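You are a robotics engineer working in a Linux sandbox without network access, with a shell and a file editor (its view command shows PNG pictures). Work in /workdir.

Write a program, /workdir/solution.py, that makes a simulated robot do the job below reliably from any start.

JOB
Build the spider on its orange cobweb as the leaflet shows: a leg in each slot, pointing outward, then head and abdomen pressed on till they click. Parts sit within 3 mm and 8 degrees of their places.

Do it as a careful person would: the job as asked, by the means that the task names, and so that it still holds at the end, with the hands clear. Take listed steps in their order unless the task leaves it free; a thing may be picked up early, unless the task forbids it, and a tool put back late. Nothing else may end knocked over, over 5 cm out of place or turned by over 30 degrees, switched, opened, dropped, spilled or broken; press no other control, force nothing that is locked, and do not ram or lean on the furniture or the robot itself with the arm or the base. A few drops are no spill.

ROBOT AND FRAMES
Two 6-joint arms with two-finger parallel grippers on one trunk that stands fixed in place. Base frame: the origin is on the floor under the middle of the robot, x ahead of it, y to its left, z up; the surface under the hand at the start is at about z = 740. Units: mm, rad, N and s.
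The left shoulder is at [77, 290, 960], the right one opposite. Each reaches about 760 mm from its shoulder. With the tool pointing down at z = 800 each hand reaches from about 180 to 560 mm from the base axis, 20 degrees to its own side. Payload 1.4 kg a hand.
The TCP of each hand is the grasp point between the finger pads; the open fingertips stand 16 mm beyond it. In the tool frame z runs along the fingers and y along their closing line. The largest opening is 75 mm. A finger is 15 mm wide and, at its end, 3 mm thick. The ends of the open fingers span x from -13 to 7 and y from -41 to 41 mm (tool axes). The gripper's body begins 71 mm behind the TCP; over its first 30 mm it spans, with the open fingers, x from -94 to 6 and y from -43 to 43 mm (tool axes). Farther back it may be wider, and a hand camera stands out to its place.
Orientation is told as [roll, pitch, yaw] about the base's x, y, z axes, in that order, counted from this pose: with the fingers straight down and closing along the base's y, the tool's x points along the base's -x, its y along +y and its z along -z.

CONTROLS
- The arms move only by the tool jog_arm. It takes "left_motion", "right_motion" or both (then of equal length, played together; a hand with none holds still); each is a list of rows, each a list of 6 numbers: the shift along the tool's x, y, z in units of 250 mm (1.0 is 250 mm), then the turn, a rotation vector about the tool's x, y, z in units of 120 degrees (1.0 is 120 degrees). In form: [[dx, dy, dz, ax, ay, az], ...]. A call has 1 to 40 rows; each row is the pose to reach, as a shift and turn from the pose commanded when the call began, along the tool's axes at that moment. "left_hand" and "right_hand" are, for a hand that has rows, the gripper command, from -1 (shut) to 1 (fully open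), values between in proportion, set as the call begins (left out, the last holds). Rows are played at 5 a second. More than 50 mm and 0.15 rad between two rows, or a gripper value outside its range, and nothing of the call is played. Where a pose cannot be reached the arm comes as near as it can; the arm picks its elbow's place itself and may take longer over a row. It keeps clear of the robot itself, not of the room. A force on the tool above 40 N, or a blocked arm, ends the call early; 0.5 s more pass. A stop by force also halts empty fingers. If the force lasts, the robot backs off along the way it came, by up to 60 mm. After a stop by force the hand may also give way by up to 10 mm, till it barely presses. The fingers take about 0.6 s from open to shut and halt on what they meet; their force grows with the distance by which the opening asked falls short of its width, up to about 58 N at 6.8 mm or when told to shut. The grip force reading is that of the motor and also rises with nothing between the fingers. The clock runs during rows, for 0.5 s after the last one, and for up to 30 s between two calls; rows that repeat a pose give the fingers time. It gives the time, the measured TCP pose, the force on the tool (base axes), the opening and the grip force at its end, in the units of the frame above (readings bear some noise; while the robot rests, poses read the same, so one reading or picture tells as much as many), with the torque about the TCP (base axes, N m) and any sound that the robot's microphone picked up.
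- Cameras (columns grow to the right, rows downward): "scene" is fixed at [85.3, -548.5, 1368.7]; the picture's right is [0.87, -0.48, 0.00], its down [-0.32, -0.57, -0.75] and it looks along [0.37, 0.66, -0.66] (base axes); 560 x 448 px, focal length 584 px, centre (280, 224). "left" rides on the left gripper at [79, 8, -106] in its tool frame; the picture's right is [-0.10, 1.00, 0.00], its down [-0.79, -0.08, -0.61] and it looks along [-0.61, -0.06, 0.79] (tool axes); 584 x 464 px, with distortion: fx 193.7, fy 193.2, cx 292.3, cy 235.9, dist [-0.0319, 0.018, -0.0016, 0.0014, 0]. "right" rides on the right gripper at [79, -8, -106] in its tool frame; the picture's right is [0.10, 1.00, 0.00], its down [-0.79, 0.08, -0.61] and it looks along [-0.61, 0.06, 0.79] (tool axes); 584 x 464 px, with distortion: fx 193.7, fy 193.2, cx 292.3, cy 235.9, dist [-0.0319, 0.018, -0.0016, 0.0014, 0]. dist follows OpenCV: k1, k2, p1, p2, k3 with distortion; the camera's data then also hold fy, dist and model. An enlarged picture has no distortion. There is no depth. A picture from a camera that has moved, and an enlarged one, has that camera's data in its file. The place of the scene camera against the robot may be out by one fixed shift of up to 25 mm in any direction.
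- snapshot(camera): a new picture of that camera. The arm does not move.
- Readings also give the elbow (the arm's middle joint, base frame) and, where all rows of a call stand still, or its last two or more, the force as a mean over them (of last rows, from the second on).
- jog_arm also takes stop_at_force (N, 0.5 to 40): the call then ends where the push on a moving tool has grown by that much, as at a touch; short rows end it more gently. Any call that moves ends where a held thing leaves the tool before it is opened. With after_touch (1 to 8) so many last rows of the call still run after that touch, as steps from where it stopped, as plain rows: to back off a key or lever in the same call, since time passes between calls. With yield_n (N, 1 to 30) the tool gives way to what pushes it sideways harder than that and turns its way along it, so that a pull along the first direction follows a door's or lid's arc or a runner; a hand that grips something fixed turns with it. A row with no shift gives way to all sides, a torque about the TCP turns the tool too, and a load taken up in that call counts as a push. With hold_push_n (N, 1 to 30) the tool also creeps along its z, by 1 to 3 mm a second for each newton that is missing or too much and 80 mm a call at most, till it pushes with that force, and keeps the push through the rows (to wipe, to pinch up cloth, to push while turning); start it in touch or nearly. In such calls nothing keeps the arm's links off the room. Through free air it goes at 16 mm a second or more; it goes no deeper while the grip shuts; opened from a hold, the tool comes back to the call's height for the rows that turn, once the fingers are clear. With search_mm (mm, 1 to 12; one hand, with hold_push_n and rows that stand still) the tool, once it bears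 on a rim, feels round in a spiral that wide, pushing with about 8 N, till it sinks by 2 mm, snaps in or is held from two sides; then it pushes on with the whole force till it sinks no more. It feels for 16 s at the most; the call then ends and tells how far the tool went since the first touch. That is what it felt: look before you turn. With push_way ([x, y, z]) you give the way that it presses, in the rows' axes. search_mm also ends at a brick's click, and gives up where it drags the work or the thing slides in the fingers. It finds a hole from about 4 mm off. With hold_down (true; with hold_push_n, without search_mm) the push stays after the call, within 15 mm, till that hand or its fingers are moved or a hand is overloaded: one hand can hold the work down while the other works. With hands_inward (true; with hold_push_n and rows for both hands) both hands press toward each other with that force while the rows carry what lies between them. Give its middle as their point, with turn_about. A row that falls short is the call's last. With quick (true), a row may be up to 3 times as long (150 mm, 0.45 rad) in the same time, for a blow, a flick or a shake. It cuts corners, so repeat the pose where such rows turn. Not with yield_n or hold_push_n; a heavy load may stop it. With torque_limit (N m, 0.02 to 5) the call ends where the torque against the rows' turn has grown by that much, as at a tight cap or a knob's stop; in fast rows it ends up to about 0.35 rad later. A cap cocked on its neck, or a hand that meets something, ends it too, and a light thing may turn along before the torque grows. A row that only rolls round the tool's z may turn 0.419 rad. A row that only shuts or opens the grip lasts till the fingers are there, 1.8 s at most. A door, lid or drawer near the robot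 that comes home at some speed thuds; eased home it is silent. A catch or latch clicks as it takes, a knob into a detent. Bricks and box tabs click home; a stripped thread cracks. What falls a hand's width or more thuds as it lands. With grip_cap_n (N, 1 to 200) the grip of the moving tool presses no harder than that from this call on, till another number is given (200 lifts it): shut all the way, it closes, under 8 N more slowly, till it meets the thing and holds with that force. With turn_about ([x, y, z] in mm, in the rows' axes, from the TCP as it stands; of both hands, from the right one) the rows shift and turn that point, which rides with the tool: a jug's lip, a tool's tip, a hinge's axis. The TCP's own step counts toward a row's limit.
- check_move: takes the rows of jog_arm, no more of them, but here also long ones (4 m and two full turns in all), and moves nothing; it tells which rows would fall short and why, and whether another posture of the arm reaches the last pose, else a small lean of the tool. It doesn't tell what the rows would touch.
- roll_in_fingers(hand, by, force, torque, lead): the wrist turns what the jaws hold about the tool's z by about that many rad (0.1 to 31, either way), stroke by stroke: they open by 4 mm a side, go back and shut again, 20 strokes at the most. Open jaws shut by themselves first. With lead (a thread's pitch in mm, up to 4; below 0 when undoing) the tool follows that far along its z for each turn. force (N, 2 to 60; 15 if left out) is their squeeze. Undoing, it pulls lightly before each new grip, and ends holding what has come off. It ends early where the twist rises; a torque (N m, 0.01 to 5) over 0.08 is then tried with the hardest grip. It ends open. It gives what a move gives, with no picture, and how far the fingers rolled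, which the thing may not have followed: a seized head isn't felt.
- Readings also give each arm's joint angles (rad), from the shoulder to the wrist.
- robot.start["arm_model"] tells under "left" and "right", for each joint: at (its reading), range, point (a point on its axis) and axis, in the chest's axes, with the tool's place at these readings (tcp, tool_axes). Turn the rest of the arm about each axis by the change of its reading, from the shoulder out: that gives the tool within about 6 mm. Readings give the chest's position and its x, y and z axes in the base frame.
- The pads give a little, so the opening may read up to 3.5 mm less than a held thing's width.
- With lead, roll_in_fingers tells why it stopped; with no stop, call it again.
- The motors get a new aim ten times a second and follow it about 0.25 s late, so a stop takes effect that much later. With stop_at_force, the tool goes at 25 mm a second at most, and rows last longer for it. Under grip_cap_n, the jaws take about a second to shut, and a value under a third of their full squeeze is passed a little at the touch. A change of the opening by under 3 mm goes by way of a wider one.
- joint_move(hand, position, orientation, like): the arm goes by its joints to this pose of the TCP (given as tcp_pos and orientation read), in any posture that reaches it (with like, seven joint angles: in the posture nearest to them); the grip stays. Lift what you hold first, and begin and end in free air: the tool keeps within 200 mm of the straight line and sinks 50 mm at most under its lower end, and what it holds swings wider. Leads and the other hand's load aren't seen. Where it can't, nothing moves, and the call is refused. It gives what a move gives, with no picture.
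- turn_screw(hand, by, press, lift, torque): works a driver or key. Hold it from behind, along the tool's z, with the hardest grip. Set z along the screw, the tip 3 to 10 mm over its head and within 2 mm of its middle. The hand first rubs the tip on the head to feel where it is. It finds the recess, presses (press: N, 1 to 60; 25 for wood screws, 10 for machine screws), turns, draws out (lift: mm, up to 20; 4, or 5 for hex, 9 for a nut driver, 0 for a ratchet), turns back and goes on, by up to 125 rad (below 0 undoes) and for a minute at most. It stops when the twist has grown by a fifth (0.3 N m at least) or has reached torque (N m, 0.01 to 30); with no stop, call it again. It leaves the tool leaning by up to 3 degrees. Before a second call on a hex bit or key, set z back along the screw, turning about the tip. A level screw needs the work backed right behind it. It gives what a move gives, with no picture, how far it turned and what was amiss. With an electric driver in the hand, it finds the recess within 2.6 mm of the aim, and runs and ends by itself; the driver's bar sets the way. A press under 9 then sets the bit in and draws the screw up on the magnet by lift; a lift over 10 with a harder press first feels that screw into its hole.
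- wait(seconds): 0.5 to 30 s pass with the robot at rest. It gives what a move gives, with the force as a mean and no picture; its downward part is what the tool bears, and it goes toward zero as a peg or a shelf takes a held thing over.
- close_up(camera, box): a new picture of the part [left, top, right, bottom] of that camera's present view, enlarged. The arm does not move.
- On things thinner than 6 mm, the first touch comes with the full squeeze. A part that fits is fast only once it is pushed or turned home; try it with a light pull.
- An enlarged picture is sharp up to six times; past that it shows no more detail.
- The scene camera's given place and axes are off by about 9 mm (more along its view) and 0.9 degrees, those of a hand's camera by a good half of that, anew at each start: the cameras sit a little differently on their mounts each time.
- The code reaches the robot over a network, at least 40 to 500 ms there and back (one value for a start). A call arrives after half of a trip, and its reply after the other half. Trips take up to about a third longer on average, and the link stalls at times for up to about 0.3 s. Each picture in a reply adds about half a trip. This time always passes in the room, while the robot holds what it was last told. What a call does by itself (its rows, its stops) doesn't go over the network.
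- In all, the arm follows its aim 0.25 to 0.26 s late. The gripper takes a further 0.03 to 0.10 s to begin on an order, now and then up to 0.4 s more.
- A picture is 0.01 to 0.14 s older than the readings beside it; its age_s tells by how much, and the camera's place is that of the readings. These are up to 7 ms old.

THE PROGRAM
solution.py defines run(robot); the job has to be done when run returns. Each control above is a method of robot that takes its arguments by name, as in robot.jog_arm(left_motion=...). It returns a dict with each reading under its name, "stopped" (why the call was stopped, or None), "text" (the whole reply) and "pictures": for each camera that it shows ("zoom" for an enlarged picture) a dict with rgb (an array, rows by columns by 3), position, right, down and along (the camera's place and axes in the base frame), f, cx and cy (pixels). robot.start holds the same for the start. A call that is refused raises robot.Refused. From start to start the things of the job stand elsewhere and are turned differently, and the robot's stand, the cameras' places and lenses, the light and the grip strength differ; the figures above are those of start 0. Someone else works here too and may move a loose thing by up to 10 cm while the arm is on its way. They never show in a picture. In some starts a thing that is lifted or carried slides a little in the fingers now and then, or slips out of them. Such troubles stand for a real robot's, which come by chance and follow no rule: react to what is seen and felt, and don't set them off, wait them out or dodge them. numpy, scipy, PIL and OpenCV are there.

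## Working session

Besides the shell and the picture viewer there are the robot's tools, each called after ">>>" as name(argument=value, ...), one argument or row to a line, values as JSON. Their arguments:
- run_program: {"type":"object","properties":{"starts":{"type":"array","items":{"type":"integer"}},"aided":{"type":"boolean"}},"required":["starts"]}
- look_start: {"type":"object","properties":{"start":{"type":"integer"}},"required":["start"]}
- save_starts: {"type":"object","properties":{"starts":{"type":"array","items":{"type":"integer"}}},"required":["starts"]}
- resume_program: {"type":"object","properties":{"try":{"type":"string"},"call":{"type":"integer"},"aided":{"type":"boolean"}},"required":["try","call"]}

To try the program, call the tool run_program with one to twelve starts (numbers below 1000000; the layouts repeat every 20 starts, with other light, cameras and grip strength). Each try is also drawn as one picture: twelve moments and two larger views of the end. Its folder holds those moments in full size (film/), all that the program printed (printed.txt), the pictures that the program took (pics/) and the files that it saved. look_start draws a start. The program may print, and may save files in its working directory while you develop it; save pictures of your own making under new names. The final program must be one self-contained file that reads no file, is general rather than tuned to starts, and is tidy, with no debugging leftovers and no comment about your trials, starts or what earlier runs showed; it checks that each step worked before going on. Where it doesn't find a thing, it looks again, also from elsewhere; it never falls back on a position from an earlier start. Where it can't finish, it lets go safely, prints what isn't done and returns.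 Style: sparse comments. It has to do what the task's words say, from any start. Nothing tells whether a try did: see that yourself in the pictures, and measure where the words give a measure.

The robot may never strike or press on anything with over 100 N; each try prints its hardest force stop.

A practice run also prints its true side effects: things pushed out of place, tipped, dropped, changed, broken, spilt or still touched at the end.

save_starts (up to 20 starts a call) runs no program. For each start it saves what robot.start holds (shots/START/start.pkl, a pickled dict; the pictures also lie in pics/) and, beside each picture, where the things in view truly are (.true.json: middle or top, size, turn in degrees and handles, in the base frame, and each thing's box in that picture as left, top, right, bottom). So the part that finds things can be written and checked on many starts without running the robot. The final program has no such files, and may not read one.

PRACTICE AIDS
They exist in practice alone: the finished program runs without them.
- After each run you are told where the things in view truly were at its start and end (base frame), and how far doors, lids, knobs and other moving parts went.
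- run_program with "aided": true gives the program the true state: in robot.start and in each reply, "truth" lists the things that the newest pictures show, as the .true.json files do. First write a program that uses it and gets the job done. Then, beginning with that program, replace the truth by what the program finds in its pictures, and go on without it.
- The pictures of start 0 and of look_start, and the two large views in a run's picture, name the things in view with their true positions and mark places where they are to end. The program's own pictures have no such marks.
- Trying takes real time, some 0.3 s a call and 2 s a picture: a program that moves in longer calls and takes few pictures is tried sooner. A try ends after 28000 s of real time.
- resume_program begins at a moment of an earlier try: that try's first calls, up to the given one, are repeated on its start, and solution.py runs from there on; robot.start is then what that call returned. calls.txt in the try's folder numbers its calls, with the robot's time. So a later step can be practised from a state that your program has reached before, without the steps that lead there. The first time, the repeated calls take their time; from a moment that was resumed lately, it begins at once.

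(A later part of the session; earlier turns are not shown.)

```bash
cd /workdir && cat src/e_chain.py src/f_arm.py src/g_look.py
```

```text
# ---------------------------------------------------------------- kinematics

class Chain:
    """Closed form of one arm: swing, shoulder, elbow, wrist, side and roll."""

    def __init__(self, model, chest):
        point = np.array(model["point"], float) + chest
        axis = unit(np.array(model["axis"][6], float))
        hub = point[6] + axis * ((point[5] - point[6]) @ axis)
        upper, fore = point[3] - point[1], point[4] - point[3]
        self.base = np.r_[point[0, :2], point[1, 2]]
        self.offset = norm(point[1] - self.base)
        self.upper, self.fore, self.link = norm(upper), norm(fore), norm(hub - point[4])
        self.hub = np.array(model["tool_axes"], float) @ (hub - np.array(model["tcp"]) - chest)
        crook = model["at"][3] - np.arccos(unit(upper) @ unit(fore))
        span = np.array(model["range"], float)
        self.range = np.array([(-2.0, 2.0), span[1], (-1.0, span[3, 1] - crook), span[4] + crook,
                               span[5] - np.pi / 2, span[6]])

    def tool(self, q):
        T = pose(self.base, rot(EZ * q[0])) @ pose(self.offset * EX, rot(EY * q[1]))
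        T = T @ pose(self.upper * EZ, rot(EY * q[2])) @ pose(self.fore * EZ, rot(EY * q[3]))
        return T @ pose(self.link * EZ, rot(EX * q[4]) @ rot(EZ * q[5])) @ pose(-self.hub)

    def solve(self, T):
        """Joint angles for any number of poses, and the room left to a limit (rad, or 100 mm of reach)."""
        hub = T[..., :3, 3] + T[..., :3, :3] @ self.hub - self.base
        swing = np.arctan2(hub[..., 1], hub[..., 0])
        c, s = np.cos(swing)[..., None], np.sin(swing)[..., None]
        out, across = c * T[..., 0, :3] + s * T[..., 1, :3], c * T[..., 1, :3] - s * T[..., 0, :3]
        pitch = np.arctan2(out[..., 2], T[..., 2, 2]) % (2 * np.pi)
        r = np.hypot(hub[..., 0], hub[..., 1]) - self.offset - self.link * np.sin(pitch)
        z = hub[..., 2] - self.link * np.cos(pitch)
        far = np.hypot(r, z)
        elbow = np.arccos(np.clip((far ** 2 - self.upper ** 2 - self.fore ** 2) / (2 * self.upper * self.fore), -1, 1))
        shoulder = np.arctan2(r, z) - np.arctan2(self.fore * np.sin(elbow), self.upper + self.fore * np.cos(elbow))
        q = np.stack([swing, shoulder, elbow, pitch - shoulder - elbow, -np.arcsin(np.clip(across[..., 2], -1, 1)),
                      np.arctan2(across[..., 0], across[..., 1])], -1)
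        return q, (self.upper + self.fore - far) / 100

    def room(self, T, slack=0.0):
        q, reach = self.solve(T)
        q = q - slack
        return np.minimum(np.minimum(q - self.range[:, 0], self.range[:, 1] - q).min(-1), reach)

    def offset_by(self, T, dq):
        q = self.solve(T)[0]
        return self.tool(q + dq) @ inv(self.tool(q)) @ T


# ---------------------------------------------------------------- one arm with its camera

ROW = np.r_[np.full(3, 250.0), np.full(3, 120 * DEG)]
CRUISE = TABLE + 140


class Trouble(Exception):
    weight = 1


class Lost(Trouble):
    weight = 4


class Link:
    """The robot, with its latest readings and a count of the clicks heard."""

    def __init__(self, robot):
        self.robot, self.readings, self.clicks = robot, dict(robot.start), 0

    def call(self, control, **arguments):
        try:
            reply = getattr(self.robot, control)(**arguments)
        except self.robot.Refused as refusal:
            raise Trouble(f"{control} was refused: {refusal}") from refusal
        self.readings.update(reply)
        self.clicks += any(word in str(reply.get("heard")) for word in ("snap", "click"))
        return reply


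class Arm:
    def __init__(self, link, name):
        start = link.readings
        self.link, self.name, self.side = link, name, 1 if name == "left" else -1
        self.chain = Chain(start["arm_model"][name], np.array(start["chest position"], float))
        self.offsets, self.gain, self.calibrated = np.zeros(6), np.ones(3), False
        self.lens = View(start["pictures"][name])
        self.mount = inv(self.read) @ camera_pose(start["pictures"][name])
        self.command, self.doubt = self.read, 0.25
        self.clasped, self.shunned = None, []

    def reading(self, key):
        return np.array(self.link.readings[f"{self.name}_{key}"], float)

    @property
    def read(self):
        return pose(self.reading("tcp_pos"), Rotation.from_euler("xyz", self.reading("orientation")).as_matrix() @ DOWN)

    @property
    def tool(self):
        return self.chain.offset_by(self.read, self.offsets)

    @property
    def aim(self):
        return self.chain.offset_by(self.command, self.offsets)

    @property
    def camera(self):
        return self.tool @ self.mount

    @property
    def width(self):
        return float(self.reading("width"))

    @property
    def load(self):
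        return max(0.0, float(self.reading("contact_force")[2]))

    @property
    def emptied(self):
        return self.clasped is not None and self.width < self.clasped - 3

    def room(self, T):
        room = self.chain.room(T, self.offsets)
        for S in self.shunned:
            near = np.linalg.norm(T[..., :2, 3] - S[:2, 3], axis=-1) < 25
            alike = (T[..., :3, :3] * S[:3, :3]).sum((-1, -2)) > 2.96
            room = np.where(near & alike, np.minimum(room, 0.04), room)
        return room

    def eased(self, T, room=0.1):
        """T, tipped as little as needed to be within easy reach."""
        axis = rot(EZ * self.chain.solve(T)[0][0])[:, 1]
        tips = [pose(T[:3, 3], rot(axis * a * DEG) @ T[:3, :3]) for a in sorted(range(-40, 41, 2), key=abs)]
        return tips[int(np.argmax(np.minimum(self.room(np.array(tips)), room)))]

    def line(self, A, B, step):
        """Poses from A to B: straight, but drawn in where that would overstretch the arm."""
        (a, b), ends = self.chain.solve(np.array([A, B]))
        n = int(max(1, np.ceil(norm(B[:3, 3] - A[:3, 3]) / step), np.ceil(np.abs(b - a)[[0, 4, 5]].sum() / 0.11),
                    np.ceil(abs((b - a)[1:4].sum()) / 0.06)))
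        path = []
        for t in np.arange(1, n + 1) / n:
            T = pose(A[:3, 3] + t * (B[:3, 3] - A[:3, 3]), self.chain.tool(a + t * (b - a))[:3, :3])
            q, reach = self.chain.solve(T)
            lack = min(0.12, ends[0] + t * (ends[1] - ends[0])) - reach
            path.append(shifted(T, -105 * max(0.0, lack) * rot(EZ * q[0])[:, 0]))
        return path

    def play(self, poses, opening=None, **options):
        goal, poses = poses[-1], [self.chain.offset_by(T, -self.offsets) for T in poses]
        options[self.name + "_motion"] = [(untwist(inv(self.command) @ T) / ROW).tolist() for T in poses]
        if opening is not None:
            options[self.name + "_hand"], self.clasped = float(np.clip(opening / 37.5 - 1, -1, 1)), None
        reply = self.link.call("jog_arm", **options)
        lag = untwist(inv(poses[-1]) @ self.read)
        # The commanded pose is not reported, so it is kept track of here.
        if "push_way" in options and not reply["stopped"]:
            way = np.array(options["push_way"])
            self.command, self.doubt = poses[-1] @ pose(way * (lag[:3] @ way + 2 + 0.42 * self.load)), 0.5
        elif reply["stopped"] or norm(lag / spread(7, 2.5)) > 1:
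            self.command, self.doubt = self.read, 0.5
        else:
            self.command, self.doubt = poses[-1] @ twist(self.doubt * lag), max(0.25, 0.75 * self.doubt)
        if self.emptied:
            raise Trouble(f"the {self.name} hand lost what it held")
        if reply["stopped"] or ("push_way" not in options and norm(lag / spread(16, 6)) > 1):
            self.shunned.append(goal)
            raise Trouble(f"the {self.name} arm fell short: {reply['stopped'] or 'out of reach'}")

    def move(self, *goals, step=25.0, opening=None):
        """Goes through the goals in free air."""
        path = [self.aim]
        for T in goals:
            path += self.line(path[-1], T, step)
        for k in range(1, len(path), 39):
            piece = path[k:k + 39]
            self.play(piece + piece[-1:], opening)
            opening = None

    def press(self, force, rows):
        """Sinks till it bears on something with that force."""
        self.play([self.aim] * rows, hold_push_n=force, push_way=(self.aim[:3, :3].T @ -EZ).tolist())

    def let_go(self, opening):
        """Stops pressing, then opens."""
        self.play([shifted(self.tool, 0.25 * self.load * EZ)] * 2)
        self.grip(opening)

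    def rise(self, mm):
        self.move(shifted(self.aim, min(mm, 25) * EZ), self.eased(shifted(self.aim, mm * EZ), 0.08), step=8)

    def overhead(self, T):
        return self.eased(shifted(T, EZ * max(0.0, CRUISE - T[2, 3])))

    def travel(self, T, opening=None):
        """Up and across to above T."""
        if opening is not None and abs(opening - self.width) < 1:
            opening = None
        self.move(self.overhead(self.aim), self.overhead(T), opening=opening)

    def lower(self, *goals, step=10.0):
        self.move(*goals, step=step)
        if self.load > 12 and self.tool[2, 3] > goals[-1][2, 3] + 4:
            raise Trouble(f"the {self.name} hand met something on its way down")

    def hover(self, T, height):
        self.lower(self.eased(shifted(T, height * EZ)), step=12)

    def park(self):
        T = pose((250, 390 * self.side, 960), facing(0))
        if norm(self.tool[:3, 3] - T[:3, 3]) > 60:
            self.move(self.overhead(self.aim), self.eased(T), step=35)

    def vantage(self, target, offset):
        """A pose with the camera about offset from target, and target clear of the fingers."""
        for back in range(0, 300, 15):
            eye = target + offset - back * EX
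            yaw = 0.6 * np.arctan2(*(eye - self.chain.base)[1::-1])
            ahead = (target - eye) @ rot(EZ * yaw)
            R = facing(yaw, np.arctan2(ahead[0], -ahead[2]) - 9 * DEG)
            T = pose(eye - R @ self.mount[:3, 3], R)
            if self.room(T) > 0.08:
                break
        return T

    def grip(self, opening):
        self.play([self.aim] * 4, opening)

    def picture(self, at=None, radius=0.0, masked=True):
        """The whole view, or an enlargement round the point at."""
        if at is None:
            pic = self.link.call("snapshot", camera=self.name)["pictures"][self.name]
        else:
            p = apply(inv(self.camera), at)
            size = np.array([self.lens.w, self.lens.h])
            half = size / 2 * np.clip(2 * radius * self.lens.f[0] * norm(p) / max(p[2], 20) ** 2 / size[1], 1 / 6, 0.9)
            middle = np.clip(self.lens.project(p), half + 1, size - half - 1)
            box = [int(round(v)) for v in np.r_[middle - half, middle + half]]
            pic = self.link.call("close_up", camera=self.name, box=box)["pictures"]["zoom"]
        view = View(pic, self.gain)
        if masked:
            view.mask = self.own_shape(view)
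        return view

    def own_shape(self, view):
        mask = np.zeros((view.h, view.w), np.uint8)
        finger = np.stack([FINGER_NEAR, FINGER_NEAR * [1, 0, 1], FINGER_FAR], 1)
        pieces = [V for i in range(3) for V in both_fingers(finger[i:i + 2].reshape(-1, 3), self.width + 0.6)]
        for V in pieces + [lattice((-94, 8), (-58, 58), (-60, -104)), lattice((-80, -8), (-34, 34), (-100, -135))]:
            uv = np.clip(view.project(apply(inv(self.mount), V)), -3000, 3000)
            cv2.fillConvexPoly(mask, cv2.convexHull(np.round(uv).astype(np.int32)), 1)
        return cv2.dilate(mask, np.ones((5, 5), np.uint8))

    def calibrate(self):
        """Finds where the camera really sits from the outline of the open fingers."""
        view = self.picture(apply(self.tool, (7, 0, -4)), 47, masked=False)
        model, T, way = finger_model(self.width), inv(self.mount), unit(self.mount[:3, 3])
        guesses = [search(view, model, T @ pose(d * way), spread(8, 0.4), 16, keep=3).T for d in (-12, -6, 0, 6, 12)]
        r = max((fit(view, model, S, spread(6, 0.4), T) for S in guesses), key=lambda r: r.hits)
        if r.share > 0.55:
            self.mount, self.calibrated = inv(r.T), True


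class Chart:
    """Where things stand. Sightings of the web and the racks also teach the arms their joint offsets."""

    MARKS = ("web", "rack0", "rack1")

    def __init__(self, arms):
        self.arms, self.things = arms, {}
        self.cov = np.diag(np.r_[np.tile(np.array([0.8, 1.5, 2, 2.5, 2, 3]) * DEG, 2), np.ones(9)] ** 2)

    def index(self, name):
        return 12 + 3 * self.MARKS.index(name) + np.arange(3)

    def put(self, name, T):
        self.things[name] = T if name == "stray" else levelled(T)
        if name in self.MARKS:
            self.loosen(name, 60, 20)

    def loosen(self, name, mm, deg):
        k = self.index(name)
        self.cov[k, k] += spread(mm, deg)[[0, 1, 5]] ** 2

    def sighted(self, arm, name, r):
        seen = arm.camera @ r.T
        if name not in self.things:
            self.put(name, seen)

        def gap(A, B):
            return np.r_[A[:3, 3] - B[:3, 3], rotvec(A[:3, :3] @ B[:3, :3].T)]

        joints = 6 * self.arms.index(arm) + np.arange(6)
        self.cov[joints, joints] += (0.12 * DEG) ** 2
        H = np.zeros((6, len(self.cov)))
        for k, dq in zip(joints, np.eye(6) * 1e-4):
            H[:, k] = gap(seen, arm.chain.offset_by(arm.read, arm.offsets + dq) @ arm.mount @ r.T) / 1e-4
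        H[[0, 1, 5], self.index(name)] = 1
        turn, lever = np.kron(np.eye(2), seen[:3, :3]), np.eye(6)
        lever[:3, 3:] = np.cross(np.eye(3), seen[:3, 3] - arm.tool[:3, 3]).T
        noise = turn @ r.cov @ turn.T + lever @ np.diag(spread(1.2, 0.3) ** 2) @ lever.T
        surprise = gap(seen, self.things[name])
        if name == "web" and surprise @ np.linalg.solve(H @ self.cov @ H.T + noise, surprise) > 30:
            self.loosen(name, 30, 10)
        K = self.cov @ H.T @ np.linalg.inv(H @ self.cov @ H.T + noise)
        x = K @ surprise
        self.cov = self.cov - K @ H @ self.cov
        for k, a in enumerate(self.arms):
            a.offsets = a.offsets + x[6 * k:6 * k + 6]
        for mark in set(self.MARKS) & set(self.things):
            T, d = self.things[mark], x[self.index(mark)]
            self.things[mark] = flat(T[0, 3] + d[0], T[1, 3] + d[1], heading(T) + d[2])


# ---------------------------------------------------------------- looking for the kit

RACKS = ("rack0", "rack1")
PARTS = ("head", "abdomen")
# x, y, z of the left hand, its heading and its lean in degrees; the right hand mirrors them.
LOOKOUTS = ((285, 125, 1050, -12, 20), (300, 140, 990, -10, 0), (400, 110, 980, -10, 22), (420, 170, 960, -80, 10),
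            (330, 230, 970, -25, 10))


class Scout:
    def __init__(self, robot):
        self.link = Link(robot)
        self.arms = [Arm(self.link, name) for name in HANDS]
        self.chart = Chart(self.arms)
        self.things = self.chart.things
        self.racked = {}

    def balance(self, arm, view):
        """Takes the camera's colour cast from the palest things in its view."""
        c = view.rgb[(view.mask == 0) & (bright(view.rgb) < 250)]
        white = np.median(c[c.min(1) >= np.percentile(c.min(1), 88)], 0)
        arm.gain = arm.gain * np.array([1.07, 1.0, 0.94]) * white.mean() / white

    def find_web(self, arm, view):
        for T in spot_web(view, arm.camera):
            r = fit(view, web_outline, T, spread(25, 4), reaches=pixels(view, T, (22, 14, 8, 4)))
            if r.share < 0.25 or not on_table(arm.camera, r, 70):
                continue
            near = arm.picture((arm.camera @ r.T)[:3, 3], 112)
            r = settle_web(near, r.T, spread(25, 4))
            T = post_side(near, r.T)
            if r.share > 0.4 and r.hits > 100 and T is not None and on_table(arm.camera, r, 45):
                self.chart.sighted(arm, "web", fit(near, web_and_slots, T, spread(25, 4), reaches=(3, 3)))
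                return True
        return False

    def find_racks(self, arm, view):
        model, sigma = rack_model(BERTHS), spread(15, (2, 2, 6))
        for T in spot_racks(view, arm.camera):
            free = [n for n in RACKS if n not in self.things]
            middle = apply(arm.camera @ T, 20 * EX + 25 * EZ)
            if not free or any(norm(middle[:2] - self.things[n][:2, 3]) < 110 for n in RACKS if n not in free):
                continue
            near = arm.picture(middle, 110)
            guesses = [T @ pose(y * EY) for y in (0, -42, 42)]
            r = max((search(near, model, S, sigma, 14, (0, -4, 4), enough=0.6) for S in guesses), key=lambda r: r.hits)
            r = fit(near, model, r.T, sigma, reaches=(5, 3, 3))
            filled = [colour_at(near, r.T, LEG_SPINE[8:] + y * EY, lambda c: ramp(bright(c), 130, 100)) for y in BERTHS]
            if r.share > 0.4 and on_table(arm.camera, r) and all(len(f) > 8 and f.mean() > 0.6 for f in filled):
                self.chart.sighted(arm, free[0], r)
                self.racked[free[0]] = list(BERTHS)

    def find_part(self, arm, view, name):
        sigma = spread((20, 20, 4), (1, 1, 20))
        for T in (spot_head if name == "head" else spot_abdomen)(view, arm.camera):
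            p = (arm.camera @ T)[:3, 3]
            if any(norm(p[:2] - S[:2, 3]) < (90 if n == "web" else 30) for n, S in self.things.items()):
                continue
            if settle_part(view, name, T, sigma).share < 0.3:
                continue
            r = settle_part(arm.picture(p + 15 * EZ, 55), name, T, sigma)
            if r.share > 0.45 and on_table(arm.camera, r, 12):
                self.chart.put(name, arm.camera @ r.T)
                return

    def survey(self, wanted):
        """Looks from one place after another till all that is wanted is on the chart."""
        for x, y, z, yaw, lean in LOOKOUTS:
            for arm in self.arms:
                if all(n in self.things for n in wanted) and all(a.calibrated for a in self.arms):
                    return
                self.make_way(arm)
                T = pose((x, y * arm.side, z), facing(yaw * arm.side * DEG, lean * DEG))
                fresh = not arm.calibrated
                arm.move(arm.overhead(arm.aim), arm.eased(T), step=35, opening=75 if fresh else None)
                if fresh:
                    arm.calibrate()
                    if not arm.calibrated:
                        continue
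                view = arm.picture()
                if fresh:
                    self.balance(arm, view)
                    view.rgb *= np.float32(arm.gain)
                if fresh or "web" not in self.things:
                    self.find_web(arm, view)
                if not all(n in self.things for n in RACKS):
                    self.find_racks(arm, view)
                for name in PARTS:
                    if name in wanted and name not in self.things:
                        self.find_part(arm, view, name)
        missing = [n for n in wanted if n not in self.things]
        if missing:
            raise Lost("could not find: " + ", ".join(missing))

    def make_way(self, arm):
        for other in self.arms:
            if other is not arm:
                other.park()
```

```bash
cd /workdir && cat src/h_plan.py; cat src/z_debug.py src/x4.py src/x8.py src/x9.py build.sh ev.sh q2.py
```

```text
# ---------------------------------------------------------------- choosing grasps and places

def grasps(point, pad, yaws, leans):
    """Tool poses in a thing's axes that put the spot pad of the fingers on its point."""
    return np.array([pose(point, facing(yaw * DEG, lean * DEG)) @ pose(-np.array(pad, float))
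                     for yaw in yaws for lean in leans])


def crossing(a, b, t, side, leans):
    """Tool poses that take a lying leg across its limb from a to b, with the camera toward a."""
    u, z = unit(b - a), -side * EY
    tips = [pose(a + t * (b - a), np.c_[-u, np.cross(u, z), z] @ rot(-EY * lean * DEG)) @ pose((-1, 0, -12.5))
            for lean in leans]
    return [shifted(W, z * (3.3 - (apply(W, FINGER_ENDS) @ z).max())) for W in tips]


def unhindered(poses):
    """Those grasps of a leg whose open fingers come down clear of its other limbs."""
    return [W for W in poses if leg_depth(apply(W, FINGER_ENDS)).min() > 3]


ROUND = range(0, 360, 15)
FINGER_ENDS = np.vstack([hand_bulk(19) - mm * EZ for mm in (0, 3, 6)])
FINGER_ENDS = FINGER_ENDS[FINGER_ENDS[:, 2] > -30]
# A stray leg is taken by the hip if it stands, by the shin to be handed over if it lies, or else any way.
BY_HIP = [grasps(point, (1, 0, 16), (0,), range(-20, 26, 5)) for point in ((6, 0, 30), (13, 0, 39))]
BY_SHIN = [crossing(ANKLE, FOOT, 0.3, side, (-20, -10, 0, 10)) for side in (1, -1)]
ACROSS = [crossing(*ends, t, side, (-25, -12, 0, 12, 25, 38)) for a, b, *_ in LIMBS for ends in ((a, b), (b, a))
          for t in (0.3, 0.5, 0.7) for side in (1, -1)]
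ASTRIDE = [grasps(point, (1, 0, 11), (0, 180), range(0, 360, 20)) for a, b, *_ in LIMBS for point in (a, (a + b) / 2)]
ANY_WAY = [unhindered(np.vstack(ACROSS + ASTRIDE))]
STRAY_WAYS = np.repeat(["hip", "left", "right", "any"],
                       [sum(map(len, group)) for group in (BY_HIP, BY_SHIN[:1], BY_SHIN[1:], ANY_WAY)])
PASSABLE = np.array([STRAY_WAYS == hand for hand in HANDS])
GRASPS = {
    "leg": BY_HIP[0],
    "stray": np.vstack(BY_HIP + BY_SHIN + ANY_WAY),
    "web": grasps((0, 0, 28.3), (3, 0, 13.5), ROUND, (0, 8, 16, 24, 32)),
    "head": grasps((0, 0, 11.5), (1, 0, 9), ROUND, (-20, -10, 0, 10, 20, 30, 40)),
    "abdomen": grasps((0, 0, BELLY_Z), (2.5, 0, 9), (90, 270), range(-30, 46, 5)),
}
WIDTH = {"leg": 8.0, "stray": 7.5, "web": 34.4, "head": 46.6, "abdomen": 50.0}
SEATS = {"head": pose(NECK * EZ), "abdomen": pose((0, POST_Y + 6, POST))}
LEG_SEATS = np.array([flat(0, 0, a, PLATE) @ pose(SLOT_R * EX) for a in SLOTS])
PLATFORM = np.array([185.0, 860.0])
CORNERS = np.vstack([lattice((-94,), (-50, 0, 50), (-68,)), lattice((100,), (-20, 20), (-88, -125)),
                     *both_fingers(beads(FINGER_FAR, 14), 50)])
GOOD, FAIR = 0.8, 0.35


def lean_of(G):
    return np.arccos(np.clip(-G[..., 2, 2], -1, 1))


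def hand_at(W, opening):
    return hand_bulk(opening) @ W[:, :3, :3].swapaxes(1, 2) + W[:, None, :3, 3]


def roomy(gap):
    return ramp(gap, 2.5, 8)


def room_on_stand(name):
    others = [BULK["web"]] + [apply(S, LEG_BULK) for S in LEG_SEATS] + [apply(SEATS["head"], HEAD)] * (name != "head")
    return roomy(cKDTree(np.vstack(others)).query(hand_at(SEATS[name] @ GRASPS[name], WIDTH[name] + 6))[0].min(1))


SEAT_ROOM = {name: room_on_stand(name) for name in PARTS}


def platform_gap(X):
    return np.maximum(X[..., 0] - PLATFORM[0], X[..., 2] - PLATFORM[1])


class Space:
    """What a hand has to keep clear of: the kit, the table, the robot's platform and all beyond the work area."""

    def __init__(self, X, area):
        self.tree, self.area = cKDTree(X), area

    def gap(self, X):
        x, y, z = X[..., 0], X[..., 1], X[..., 2] - TABLE
        (_, right), (back, left) = self.area
        d = np.minimum.reduce([z + 6, platform_gap(X),
                               0.88 * (back + 20 - x) + 0.47 * z,
                               np.maximum(np.minimum(left - y, y - right) + 60, z - 62)])
        low = z < 95
        d[low] = np.minimum(d[low], self.tree.query(X[low], distance_upper_bound=20)[0])
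        return d.min(-1)


class Planner(Scout):
    def __init__(self, robot):
        super().__init__(robot)
        self.filled, self.fitted, self.area = [], [], None
        self.setbacks, self.rng = 0, np.random.default_rng(0)

    def cloud(self, name, T=None, finished=False):
        if name in RACKS:
            X = [RACK_BULK] + [LEG_BULK + y * EY for y in ([] if finished else self.racked[name])]
        else:
            X = [BULK[name]]
        if name == "web":
            X += [apply(LEG_SEATS[s], LEG_BULK) for s in (range(8) if finished else self.filled)]
            X += [apply(SEATS[n], BULK[n]) for n in self.fitted]
        return apply(self.things[name] if T is None else T, np.vstack(X))

    def extent(self):
        X = np.vstack([self.cloud(n)[:, :2] for n in self.things] + ([] if self.area is None else [self.area]))
        return np.array([X.min(0), X.max(0)])

    def space(self, *left_out, extra=(), above=0.0):
        X = np.vstack([self.cloud(n) for n in self.things if n not in left_out] + list(extra))
        return Space(X[X[:, 2] >= TABLE + above], self.extent())

    def ease(self, W):
        """From 0 to 1 for each arm: how well it reaches the poses W and just above them."""
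        room = [np.minimum(arm.room(W), arm.room(shifted(W, 30 * EZ)) + 0.04) for arm in self.arms]
        ease, near = np.clip(np.array(room) / 0.16, 0, 1) - lean_of(W) * 0.3, W[..., 0, 3] < 340
        corners = CORNERS @ W[near][:, :3, :3].swapaxes(1, 2) + W[near][:, None, :3, 3]
        ease[:, near] = np.minimum(ease[:, near], ramp(platform_gap(corners).min(1), 0, 14))
        return ease

    def merit(self, name, T, space, play, wanted=1.0):
        """For each arm and grasp: how well it holds the thing at T, with the fingers opened by play."""
        W = T @ GRASPS[name]
        merit = np.minimum(self.ease(W), wanted)
        some = merit.max(0) > 0.1
        merit[:, some] = np.minimum(merit[:, some], roomy(space.gap(hand_at(W[some], WIDTH[name] + play))))
        return merit

    def seat_merit(self, name, web):
        some = SEAT_ROOM[name] > 0.1
        merit = np.zeros((2, len(some)))
        merit[:, some] = np.minimum(self.ease(web @ SEATS[name] @ GRASPS[name][some]), SEAT_ROOM[name][some])
        return merit

    def leg_plan(self, web):
        """For each empty slot: merit, slot, rack, berth, arm and grasp."""
        legs = [(rack, y) for rack in RACKS for y in self.racked[rack]]
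        slots = [s for s in range(8) if s not in self.filled]
        if not legs or not slots:
            return []
        take = self.ease(np.array([self.things[rack] @ pose(y * EY) @ GRASPS["leg"] for rack, y in legs]))
        put = self.ease(web @ LEG_SEATS[slots][:, None] @ GRASPS["leg"])
        M = np.minimum(put[:, :, None], take[:, None]).transpose(1, 2, 0, 3)
        plan = []
        for i, j in zip(*linear_sum_assignment((1.2 - M.max((2, 3))) ** 4)):
            arm, G = self.best("leg", M[i, j])
            plan.append((M[i, j].max(), slots[i], *legs[j], arm, G))
        return plan

    def best(self, name, merit):
        """The best arm and grasp; after setbacks, one of the better ones."""
        whim = self.rng.uniform(0, 0.04 * min(self.setbacks, 5), merit.shape) * (merit > FAIR)
        a, g = np.unravel_index(np.argmax(merit + whim), merit.shape)
        return self.arms[a], GRASPS[name][g]

    def worth(self, web):
        """How well the rest of the spider can be built with the stand at web."""
        return min([step[0] for step in self.leg_plan(web)]
                   + [self.seat_merit(n, web).max() for n in PARTS if n not in self.fitted])

    def lane(self, goal):
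        A = self.things["web"]
        return np.linspace(A[:3, 3], goal[:3, 3], 12)

    def in_lane(self, name, goal):
        return name in self.things and cKDTree(self.lane(goal)[:, :2]).query(self.cloud(name)[:, :2])[0].min() < 110

    def stand_place(self):
        """The nearest good place for the stand."""
        web = self.things["web"]
        best, score = web, self.worth(web)
        if score > 0.5:
            return web
        racks = cKDTree(np.vstack([self.cloud(n, finished=True)[:, :2] for n in RACKS]))
        take = self.merit("web", web, self.space("web", *PARTS, extra=[self.legs_on(web)]), 16)
        for dx, dy, turn in sorted(lattice(range(-210, 151, 10), range(-80, 81, 10), range(-105, 106, 15)), key=norm):
            T = flat(web[0, 3] + dx, web[1, 3] + dy, heading(web) + turn * DEG)
            cost = 0.1 + norm([dx, dy, turn]) / 500
            if GOOD - cost < score:
                break
            gaps = racks.query(self.lane(T)[:, :2])[0]
            if gaps[-1] < 112 or gaps.min() < min(108, gaps[0] - 1) or T[0, 3] < self.area[0, 0] + 60:
                continue
            cost += 0.08 * sum(self.in_lane(n, T) for n in PARTS)
            if min(self.seat_merit("abdomen", T).max(), GOOD) - cost > score:
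                value = min(self.worth(T), np.minimum(take, self.ease(T @ GRASPS["web"])).max(), GOOD) - cost
                if value > score:
                    best, score = T, value
        return best

    def legs_on(self, web):
        return np.vstack([apply(web @ LEG_SEATS[s], LEG_BULK) for s in self.filled] + [np.zeros((1, 3))])

    def parking(self, name, here, take, wanted, web):
        """A free place for a thing that rests as at here, to be reached by the grasps take and left by those wanted."""
        now, later = self.space(name), self.space(name, "web", extra=[self.cloud("web", web, name in PARTS)])
        middle = apply(here, BULK[name]).mean(0) * [1, 1, 0] + TABLE * EZ
        (x0, y0), (x1, y1) = self.area + [[25], [-25]]
        spots = lattice(np.arange(x0, x1, 15), np.arange(y0, y1, 15), (TABLE,))
        free = np.minimum(now.tree.query(spots + 10 * EZ)[0], cKDTree(self.lane(web)).query(spots)[0] - 100)
        costs = np.linalg.norm(spots - middle, axis=1) / 2500 + 0.3 * ramp(free, 75, 45)
        best, score = None, 0.0
        for k in [k for k in np.argsort(costs) if free[k] > 45][:250]:
            for turn in np.arange(0, 360, 20) * DEG:
                T, cost = pose(spots[k], rot(EZ * turn)) @ shifted(here, -middle), costs[k] + abs(wrap(turn)) / 60
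                if GOOD - cost < score:
                    continue
                ease = self.ease(T @ GRASPS[name])
                if min(np.minimum(take, ease).max(), np.minimum(wanted, ease).max()) - cost > score:
                    value = min(self.merit(name, T, now, 12, take).max(), self.merit(name, T, later, 16, wanted).max(), GOOD)
                    if value - cost > score:
                        best, score = T, value - cost
        if best is None:
            raise Trouble(f"found no free place for the {name}")
        return best

    def aside(self, name, web):
        """A free place for head or abdomen, from which it can go straight onto the stand at web."""
        here = self.things[name]
        return self.parking(name, here, self.merit(name, here, self.space(name), 16), self.seat_merit(name, web), web)

    def homes(self):
        """Every empty slot and berth: what it belongs to, its key there and its seat."""
        return ([("web", s, LEG_SEATS[s]) for s in range(8) if s not in self.filled]
                + [(rack, y, pose(y * EY)) for rack in RACKS for y in BERTHS if y not in self.racked[rack]])

    def legs_in(self, base):
        return self.filled if base == "web" else self.racked[base]

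    def way_out(self, W, space):
        """A shift along the table after which the stray leg, held at W, lifts without catching."""
        X = np.vstack([apply(self.things["stray"], LEG_SPINE), apply(W, hand_bulk(8))])

        def room(d):
            track = beads(np.array([0 * d, d, d + 70 * EZ]), 4)[3:]
            return min(space.tree.query(X + track[:, None])[0].min(), 3.5) - norm(d) / 100

        return max(np.vstack([0 * EZ] + [circle(r, 2, 12) for r in (20, 40, 60)]), key=room)


# ---- development hooks
import pickle as _pk, time as _tm, traceback as _tb
np.set_printoptions(precision=2, suppress=True, linewidth=170)
LOG = []
_call = Link.call
def _logged(self, control, **a):
    try:
        r = _call(self, control, **a)
    except Exception as e:
        LOG.append((control, a, e.__class__.__name__ + ':' + str(e))); raise
    LOG.append((control, a, {k: ({c: {x: y for x, y in p.items() if x != 'rgb'} for c, p in v.items()} if k == 'pictures' else v) for k, v in r.items()}))
    return r
Link.call = _logged
SAID = []
def say(*a):
    SAID.append(' '.join(str(x) for x in ('#%d' % len(LOG),) + a))
    if ECHO: print(SAID[-1])
ECHO = False
def fmt(T): return '(%.1f %.1f %.1f y%.1f t%.1f)' % (T[0, 3], T[1, 3], T[2, 3] - TABLE, heading(T) / DEG, tilt(T) / DEG)
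def guarded(f):
    def run(robot):
        t = _tm.process_time()
        try: f(robot)
        except Exception as e: SAID.append(_tb.format_exc()); print('#%d' % len(LOG), 'EXC', repr(e)[:200])
        finally:
            if type(robot).__name__ != 'Replay': open('said.txt', 'w').write('\n'.join(SAID) + '\n'); _pk.dump(({k: v for k, v in robot.start.items() if k != 'pictures'}, LOG), open('log.pkl', 'wb'))
            print('calls', len(LOG), 'pics', sum(c[0] in ('snapshot', 'close_up') for c in LOG), 'cpu %.0f' % (_tm.process_time() - t))
    return run
def extra(o): return ' | '.join(l.replace('the force on the tool changed by as much as was asked; the commanded pose now lies on the row','')[:130] for l in o['text'].split('\n') if l.strip() and not l.startswith(('left_', 'right_', 'chest', 'time_s', 'left joints', 'right joints')))
@guarded
def run(robot):
    j = Builder(robot)
    j.build()
    print(j.undone())
def inject(j, rng, wanted):
    """lets go of the held thing at a random moment of its way; wanted: numbers of the holds"""
    play, seen = Arm.play, {}
    def f(arm, poses, opening=None, **o):
        h = j.hold
        if h and h.arm is arm and opening is None and not o and arm.clasped and h.name != "stray" and (h.slot is not None or h.name in PARTS or not seen):
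            if id(h) not in seen: seen[id(h)] = [h, int(rng.integers(6, 45)) if (h.name, sum(v[0].name == h.name for v in seen.values())) in wanted else 10 ** 6]
            left = seen[id(h)][1]
            seen[id(h)][1] -= len(poses)
            if 0 <= left < len(poses) or (left < 100 and poses[-1][2, 3] < 822 and poses[-1][2, 3] < arm.aim[2, 3] - 5):
                left = min(left, len(poses) - 1); seen[id(h)][1] = 10 ** 6
                if left: play(arm, poses[:left])
                w = arm.clasped
                say('LET FALL', h.name, fmt(h.place)); print('let fall', h.name)
                play(arm, [arm.aim] * 4, w + 18); play(arm, [arm.aim] * 4, 0)
                arm.clasped = w
                raise Trouble("injected")
        return play(arm, poses, opening, **o)
    Arm.play = f

@guarded
def run(robot):
    j = Builder(robot)
    rng = np.random.default_rng(int(robot.start["left_tcp_pos"][0] * 10) + SEED)
    inject(j, rng, WANTED(rng))
    j.build()
    print(j.undone())
SEED = 1
WANTED = lambda rng: [("leg", int(k)) for k in rng.choice(8, 2, replace=False)]
@guarded
def run(robot):
    j = Builder(robot)
    got, f = [], Builder.fit_leg
    def g(self):
        self.look_over(); v, *rest = self.side_view
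        got.append((v.__dict__ | {'rgb': v.rgb.astype(np.float16)}, *rest)); _pk.dump(got, open('sides.pkl', 'wb'))
        f(self)
    Builder.fit_leg = g
    Builder.inspect = lambda self: 1 / 0
    j.build()
#!/bin/sh
cd /workdir && cat src/[a-w]_*.py src/z_debug.py ${1:+src/$1.py} > solution.py && python3 -c "import ast;ast.parse(open('solution.py').read())" && wc -l solution.py
#!/bin/sh
# ev.sh RUN a b : events
grep -vE "^#[0-9]+ (rack|web 0.[6-9]|web 1|leg shows|aimed|inspect|LEG|held)" $1/said.txt | awk -F'[# ]' -v a=${2:-0} -v b=${3:-9999} '$2>=a && $2<=b' | sed -E 's/([0-9]\.[0-9]{2})[0-9]+/\1/g; s/ +/ /g' | cut -c1-110
import pickle,sys,numpy as np
np.set_printoptions(precision=2,suppress=True,linewidth=200)
st,log=pickle.load(open(sys.argv[1]+'/log.pkl','rb'))
for k in range(int(sys.argv[2]),int(sys.argv[3])+1):
    c,a,o=log[k-1]
    if isinstance(o,str): print(k,c,o);continue
    if c!='jog_arm': print(k,c,a.get('camera'));continue
    h='left' if 'left_motion' in a else 'right'
    ex=[l[:110] for l in o['text'].split('\n') if l.strip() and not l.startswith(('left_','right_','chest','time_s','left joints','right joints'))]
    print(k,h[0],len(a[h+'_motion']),'t%.0f'%o['time_s'],(np.array(a[h+'_motion'][-1])*[250,250,250,120,120,120]).round(0),'p',np.array(o[h+'_tcp_pos']),'f',np.array(o[h+'_contact_force']),'w',o[h+'_width'],*(['q',np.array(o[h+'_joint angles'])] if len(sys.argv)>4 else []),*ex)
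```

```bash
cd /workdir && ./ev.sh runs/025_start10 | tail -50; cat runs/025_start10/printed.txt
```

```text
#23 web(520.2 -9.1 0.0 y14.8 t0.0) rack0(486.8 132.1 0.0 y91.7 t0.0) rack1(496.1 -151.6 0.0 y-88.3 t0.0) head(
#23 CARRY web left (520.2 -9.1 0.0 y14.8 t0.0) (460.2 0.9 0.0 y74.8 t0.0) 24
#31 set down (458.6 2.2 -1.7 y74.4 t0.6) 6.9 33.1
#46 SIDE 0.72 0.86 [ 0.7 0. 1.57 0. -1.16 -0. ]
#47 INTO web 0
#49 in hand 0.68 54 [0.13 0. 0.07 0. 0.01 0. ] 7.2
#55 DOWN [-0.38 0.18 -0.49 -0.23 -0.07 -0.04] [6.3 2.9 6.4] False
#69 SIDE 0.62 0.78 [ 2.08 0. 3.88 0. -1.84 -0. ]
#70 INTO web 1
#72 in hand 0.64 42 [-0.71 1.29 -0.02 -0. -0.01 -0. ] 6.9
#78 DOWN [-1.2 -0.11 -0.4 -0.18 0.18 0.03] [-1.9 -1. 5.1] False
#93 SIDE 0.64 0.95 [ 1.42 -0. 2.55 -0. -1.31 0. ]
#94 INTO web 2
#96 in hand 0.92 70 [ 0.24 -0.08 0.13 -0.05 0.01 -0.01] 7.1
#103 DOWN [-0.67 -0.49 -0.31 -0.24 0.17 -0.03] [-7. 7.7 5.3] False
#117 SIDE 0.72 0.97 [ 1.37 -0. -1.89 -0. -0.79 0. ]
#118 INTO web 3
#120 in hand 0.84 65 [ 0.27 0.03 0.13 -0.03 0. -0.03] 6.8
#129 DOWN [-1.3 -0.67 -0.16 -0.35 0.08 0.14] [-4. 4.8 6. ] False
#144 SIDE 0.75 0.84 [ 1.93 -0. -3.05 -0. -0.98 0. ]
#145 INTO web 4
#147 in hand 0.92 73 [ 0.44 -0. 0.33 -0.03 0.03 -0.03] 6.8
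#156 DOWN [-0.26 -0.07 12.92 -0.21 -0.13 0.05] [ 3. -0.3 7.7] False
#157 TROUBLE the left arm fell short: stopped in row 4 (left hand): the force on the tool passed its limit at 
#161 SIDE 0.72 0.86 [ 1.06 -0. -2.97 -0. -0.59 0. ]
#162 INTO web 4
#164 in hand 0.84 68 [ 0.53 -0.07 0.38 -0.02 0.01 -0.02] 6.8
#173 DOWN [ 1.53 -0.36 1.87 0.1 -0.15 0.24] [-0.4 -0.5 6.9] False
#177 web 0.08 16 [ 7.74 13.89 5.23 3.42 1.06 5.76]
#177 TROUBLE the web is not where it was
#191 SIDE 0.74 0.82 [ 1.84 -0. -2.45 -0. -0.61 0. ]
#192 INTO web 5
#194 in hand 0.92 73 [ 0.29 0. 0.15 -0.04 -0.03 -0.04] 7.0
#200 DOWN [-0.72 -1.66 11.11 -0.2 0.16 -0.06] [ 7. -3.4 7. ] False
#207 DOWN [ 0.54 -1.88 11.36 -0.31 0.16 0.41] [ 2.7 -2. 6.2] False
#214 DOWN [ 0.19 -0.25 -0.79 -0.03 -0.13 0.07] [-1. 0.4 6.2] False
#229 SIDE 0.82 0.76 [ 0.74 0. 0.32 0. -0.6 -0. ]
#230 INTO web 6
#232 in hand 0.92 71 [0.4 0.04 0.36 0.01 0.02 0.01] 6.8
#239 DOWN [ 0.45 0.96 0.75 0.12 0.09 -0.05] [-4.2 -3.9 5.5] False
#253 SIDE 0.75 0.81 [ 0.79 0. 0.68 0. -0.47 -0. ]
#254 INTO web 7
#256 in hand 0.87 70 [0.32 0.1 0.22 0.04 0. 0.04] 6.9
#265 DOWN [ 1.92 0.46 1.13 0.17 -0.1 -0.02] [5. 3.5 7.2] False
Setback: the left arm fell short: stopped in row 4 (left hand): the force on the tool passed its limit at 40 N (the readings are from after the stop); the commanded pose is now the measured one
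Setback: the web is not where it was
#269 EXC ZeroDivisionError('division by zero')
calls 269 pics 81 cpu 41
```

```bash
cd /workdir && cat src/d_find.py
```

```text
# ---------------------------------------------------------------- finding things anywhere in a picture

CELL = 3.0
FIELD = lattice(np.arange(90, 790, CELL), np.arange(-450, 450, CELL), (TABLE,)).reshape(234, 300, 3)


def colour_at(view, T, X, test):
    """A colour test at those model points that show in the picture."""
    Y = apply(T, X)
    uv = view.project(Y)
    ok = view.inside(uv) & (Y[:, 2] > 20)
    return test(view.sample(uv[ok])) if ok.any() else np.zeros(0)


def scan(view, camera, template, turns=(0,), keep=3, floor=0.3):
    """Places on the table that best match template, a list of (image, model points, weight)."""
    plans, rim = {}, 34

    def plan(k, z):
        if (k, z) not in plans:
            Y = apply(inv(camera), FIELD + z * EZ)
            uv = view.project(Y).astype(np.float32)
            seen = view.inside(uv) & (Y[..., 2] > 20)
            plans[k, z] = cv2.remap(np.float32(template[k][0]), uv, None, cv2.INTER_LINEAR) * seen
        return plans[k, z]

    rows, columns = FIELD.shape[0] - 2 * rim, FIELD.shape[1] - 2 * rim
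    score = np.zeros((len(turns), rows, columns), np.float32)
    for layer, turn in zip(score, turns):
        for k, (_, X, weight) in enumerate(template):
            for x, y, z in X @ rot(EZ * turn).T:
                i, j = rim + int(round(x / CELL)), rim + int(round(y / CELL))
                layer += np.float32(weight / len(X)) * plan(k, 6 * round(z / 6))[i:i + rows, j:j + columns]
    cells, found = FIELD[rim:-rim, rim:-rim], []
    while len(found) < keep and score.max() > floor:
        t, i, j = np.unravel_index(np.argmax(score), score.shape)
        found.append(inv(camera) @ flat(*cells[i, j, :2], turns[t]))
        score[:, np.linalg.norm(cells - cells[i, j], axis=-1) < 50] = 0
    return found


def darkness(view, size):
    """How much darker each pixel is than the surroundings, for things up to size pixels wide."""
    level = cv2.GaussianBlur(bright(view.rgb), (0, 0), 0.7)
    around = cv2.morphologyEx(level, cv2.MORPH_CLOSE, np.ones((size, size), np.uint8))
    return ramp(level / (around + 1), 0.75, 0.5)


def on_table(camera, r, slack=25):
    T = camera @ r.T
    return abs(T[2, 3] - TABLE) < slack and tilt(T) < 8 * DEG


def pixels(view, T, mm):
    return [int(np.clip(r * view.f[0] / norm(T[:3, 3]), 3, 60)) for r in mm]


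def settle_web(view, T, sigma):
    """Fits the outline, then the threads; the heading is right but for a multiple of 30 degrees."""
    T = fit(view, web_outline, T, sigma, reaches=pixels(view, T, (22, 14, 8, 4))).T
    turns = [T @ flat(0, 0, a * DEG, 0) for a in range(-15, 15, 3)]
    reach = min(12, *pixels(view, T, (3,)))
    S = max((fit(view, web_model, S, sigma, reaches=(reach,)) for S in turns), key=lambda r: r.hits).T
    return fit(view, web_model, S, sigma, reaches=(reach, reach, 4, 3, 3))


def post_side(view, T):
    spot = np.vstack([circle(r, POST, 8) for r in (3, 8)]) + POST_Y * EY
    turns = [T @ flat(0, 0, k * 30 * DEG, 0) for k in range(12)]
    score = np.array([colour_at(view, S, spot, lambda c: purple(c) - 0.5 * orange(c)).sum() / len(spot)
                      - behind_body(spot - POST_Y * EY + apply(inv(T) @ S, POST_Y * EY) + 12 * EZ, inv(T)[:3, 3]).mean()
                      for S in turns])
    best, second = np.argsort(-score)[:2]
    return turns[best] if score[best] > 0.35 and score[best] > score[second] + 0.3 else None


def spot_web(view, camera):
    return scan(view, camera, [(purple(view.rgb), np.vstack([circle(8, DISC, 4), circle(28, 18, 12)]), 0.5),
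                               (orange(view.rgb), np.vstack([circle(70, 0, 12), circle(86, 0, 12)]), 0.5)], floor=0.45)


def spot_racks(view, camera):
    thin, spine = darkness(view, 15), beads(np.array([HIP + 0.3 * (KNEE - HIP), KNEE, ANKLE, FOOT]), 14)
    legs = np.vstack([spine + y * EY for y in BERTHS])
    gaps = np.vstack([spine[::2] + y * EY for y in (-84, -42, 0, 42, 84)])
    bar = lattice((-3,), (-73, -42, 0, 42, 73), (18,))
    return scan(view, camera, [(thin, legs, 0.8), (thin, gaps, -0.6), (wood(view.rgb), bar, 0.2)],
                np.arange(0, 360, 6) * DEG, keep=4, floor=0.4)


def spot_head(view, camera):
    skin, web = purple(view.rgb), orange(view.rgb) * (1 - wood(view.rgb))
    return scan(view, camera, [(skin + lime(view.rgb), circle(16, 12, 12), 0.6), (skin, circle(7, 12, 6), 0.4),
                               (skin, circle(34, 12, 16), -1.0), (web, circle(40, 12, 16), -0.4)], floor=0.4)


def spot_abdomen(view, camera):
    dark = darkness(view, 71)
    spots = orange(view.rgb) * (1 - wood(view.rgb))
    return scan(view, camera, [(dark, np.vstack([circle(9, 18, 6), circle(19, 18, 12)]), 1.0),
                               (spots, lattice((-6, 0, 6), (-6, 0, 6), (42,)), 0.4),
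                               (dark, circle(46, 18, 16), -0.7)], keep=4, floor=0.4)


def face_points(name, eye):
    if name == "head":
        return [V[::9] * 0.5 + V.mean(0) * 0.5 + n for V, n in EYES if n @ unit(eye - V[0]) > 0.1], lime
    return [S * 0.7 + S.mean(0) * 0.3 for S, n in SPOTS if n @ unit(eye - S[0]) > 0.2], orange


MODELS = {"head": head_model, "abdomen": abdomen_model}


def settle_part(view, name, T, sigma, mm=14):
    """Fits head or abdomen, whichever way it faces."""
    model = MODELS[name]
    rim = lambda eye: [g for g in model(eye) if g[3] in ("dusky", "black")]
    S = search(view, rim, T, sigma, mm).T
    S = fit(view, rim, S, sigma, T, pixels(view, T, (6, 3, 1))).T
    turns = [S @ flat(0, 0, a * DEG, 0) for a in range(0, 360, 6)]
    score = []
    for S in turns:
        patches, test = face_points(name, inv(S)[:3, 3])
        score.append(sum((colour_at(view, S, X, test) - 0.4).sum() / len(X) for X in patches))
    score = np.array(score)
    tops = [k for k in np.argsort(-score) if score[k] >= max(score[k - 1], score[(k + 1) % len(turns)])][:3]
    fits = [fit(view, model, turns[k], sigma, reaches=pixels(view, T, (5, 4, 2, 1, 0, 0))) for k in {0, *tops}]
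    return max(fits, key=lambda r: r.hits)


# ---------------------------------------------------------------- finding a fallen leg in several pictures

VOXEL = 3.5
BONES = beads(np.array([[0, 0, 11], [0, 0, 22], KNEE, ANKLE, FOOT]), 7) - KNEE


def ink(view):
    """Where the picture shows something thin, dark and colourless."""
    c = cv2.GaussianBlur(view.rgb, (0, 0), 0.7)
    level, size = bright(c), 2 * int(view.f[0] / 25) + 1
    around = cv2.morphologyEx(level, cv2.MORPH_CLOSE, np.ones((size, size), np.uint8)) + 1
    return ramp(level / around, 0.75, 0.5) * ramp((level - c.min(-1)) / around, 0.3, 0.18)


def carve(shots, known, low, high):
    """For each voxel: how black it looks in all the shots where nothing known lies in line with it."""
    grid = np.stack(np.meshgrid(*[np.arange(a, b, VOXEL) for a, b in zip(low, high)], indexing="ij"), -1)
    sums = np.zeros(grid.shape[:3] + (2,))
    for view, camera in shots:
        free, K = np.float32(view.mask == 0), apply(inv(camera), known)
        for uv, z in zip(view.project(K), np.maximum(K[:, 2], 50)):
            cv2.circle(free, np.clip(uv, -99, 999).round().astype(int).tolist(), int(3 * view.f[0] / z + 1), 0, -1)
        uv = np.float32(view.project(apply(inv(camera), grid))).reshape(len(grid), -1, 2)
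        layers = np.float32(np.dstack([ink(view) * free, free]) * (1 if view.dist is None else 0.5))
        sums += cv2.remap(layers, uv, None, cv2.INTER_LINEAR).reshape(sums.shape)
    return grid, sums[..., 0] / (sums[..., 1] + 0.6)


def leg_guesses(grid, black, rng):
    """Poses that lay a leg's spine through black voxels, the best first."""
    def score(p, R, volume, X=BONES):
        i = (p[:, None] + X @ R.swapaxes(1, 2) - grid[0, 0, 0]) / VOXEL
        return map_coordinates(volume, np.moveaxis(i, -1, 0), order=1).mean(1)

    blurred = gaussian_filter(black ** 2, 1.0)
    p = rng.choice(grid[black > 0.5], 200000)
    R = Rotation.from_quat(rng.normal(size=(len(p), 4))).as_matrix()
    top = np.argsort(-score(p, R, blurred, BONES[::3]))[:600]
    p, R = p[top], R[top]
    for volume, sizes in ((blurred, np.geomspace(4, 1.5, 40)), (black, np.geomspace(2, 0.5, 40))):
        best = score(p, R, volume)
        for size in sizes:
            q = p + rng.normal(0, size / 2, p.shape)
            S = R @ Rotation.from_rotvec(rng.normal(0, size / 50, p.shape)).as_matrix()
            new = score(q, S, volume)
            up = new > best
            p[up], R[up], best[up] = q[up], S[up], new[up]
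    guesses, floor = [], 0.75 * best.max()
    while len(guesses) < 12 and best.max() > floor:
        k = np.argmax(best)
        guesses += [pose(p[k], R[k] @ rot(EZ * flip)) @ pose(-KNEE) for flip in (0, np.pi)]
        best[(np.linalg.norm(p - p[k], axis=1) < 12) & (np.linalg.norm(R - R[k], axis=(1, 2)) < 0.5)] = 0
    return guesses


def fit_shots(shots, model, T, doubts=(3, 1.5)):
    """One pose in the base frame that fits several pictures, each given with its camera's pose."""
    for mm in doubts:
        cov, hits, count = np.diag(spread(mm, 1.5 * mm) ** 2), 0, 0
        for view, camera in sorted(shots, key=lambda shot: shot[0].f[0]):
            S = inv(camera) @ T
            r = fit(view, model, S, cov + np.diag(spread(0.7, 0.3) ** 2), reaches=pixels(view, S, (mm, 0)))
            if r.cov is not None:
                T, cov, hits, count = camera @ r.T, r.cov, hits + r.hits, count + r.count
    return Fit(T, hits, count)


def trace_leg(shots, known, area):
    """A leg, lying any way, that explains black in the shots which the known things do not."""
    grid, black = carve(shots, known, np.r_[area[0] - (50, 90), TABLE], np.r_[area[1] + 90, TABLE + 85])
    rng = np.random.default_rng(0)
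    for _ in range(5):
        guesses = leg_guesses(grid, black, rng) if black.max() > 0.5 else []
        if not guesses:
            break
        r = max((fit_shots(shots, leg_model, T) for T in guesses), key=lambda r: r.hits)
        if r.share > 0.45 and r.hits > 250:
            return r.T
        black[np.linalg.norm(grid - apply(guesses[0], LEG_MIDDLE), axis=-1) < 25] = 0
        black[cKDTree(apply(guesses[0], BONES + KNEE)).query(grid, distance_upper_bound=9)[0] < 9] = 0
    return None
```

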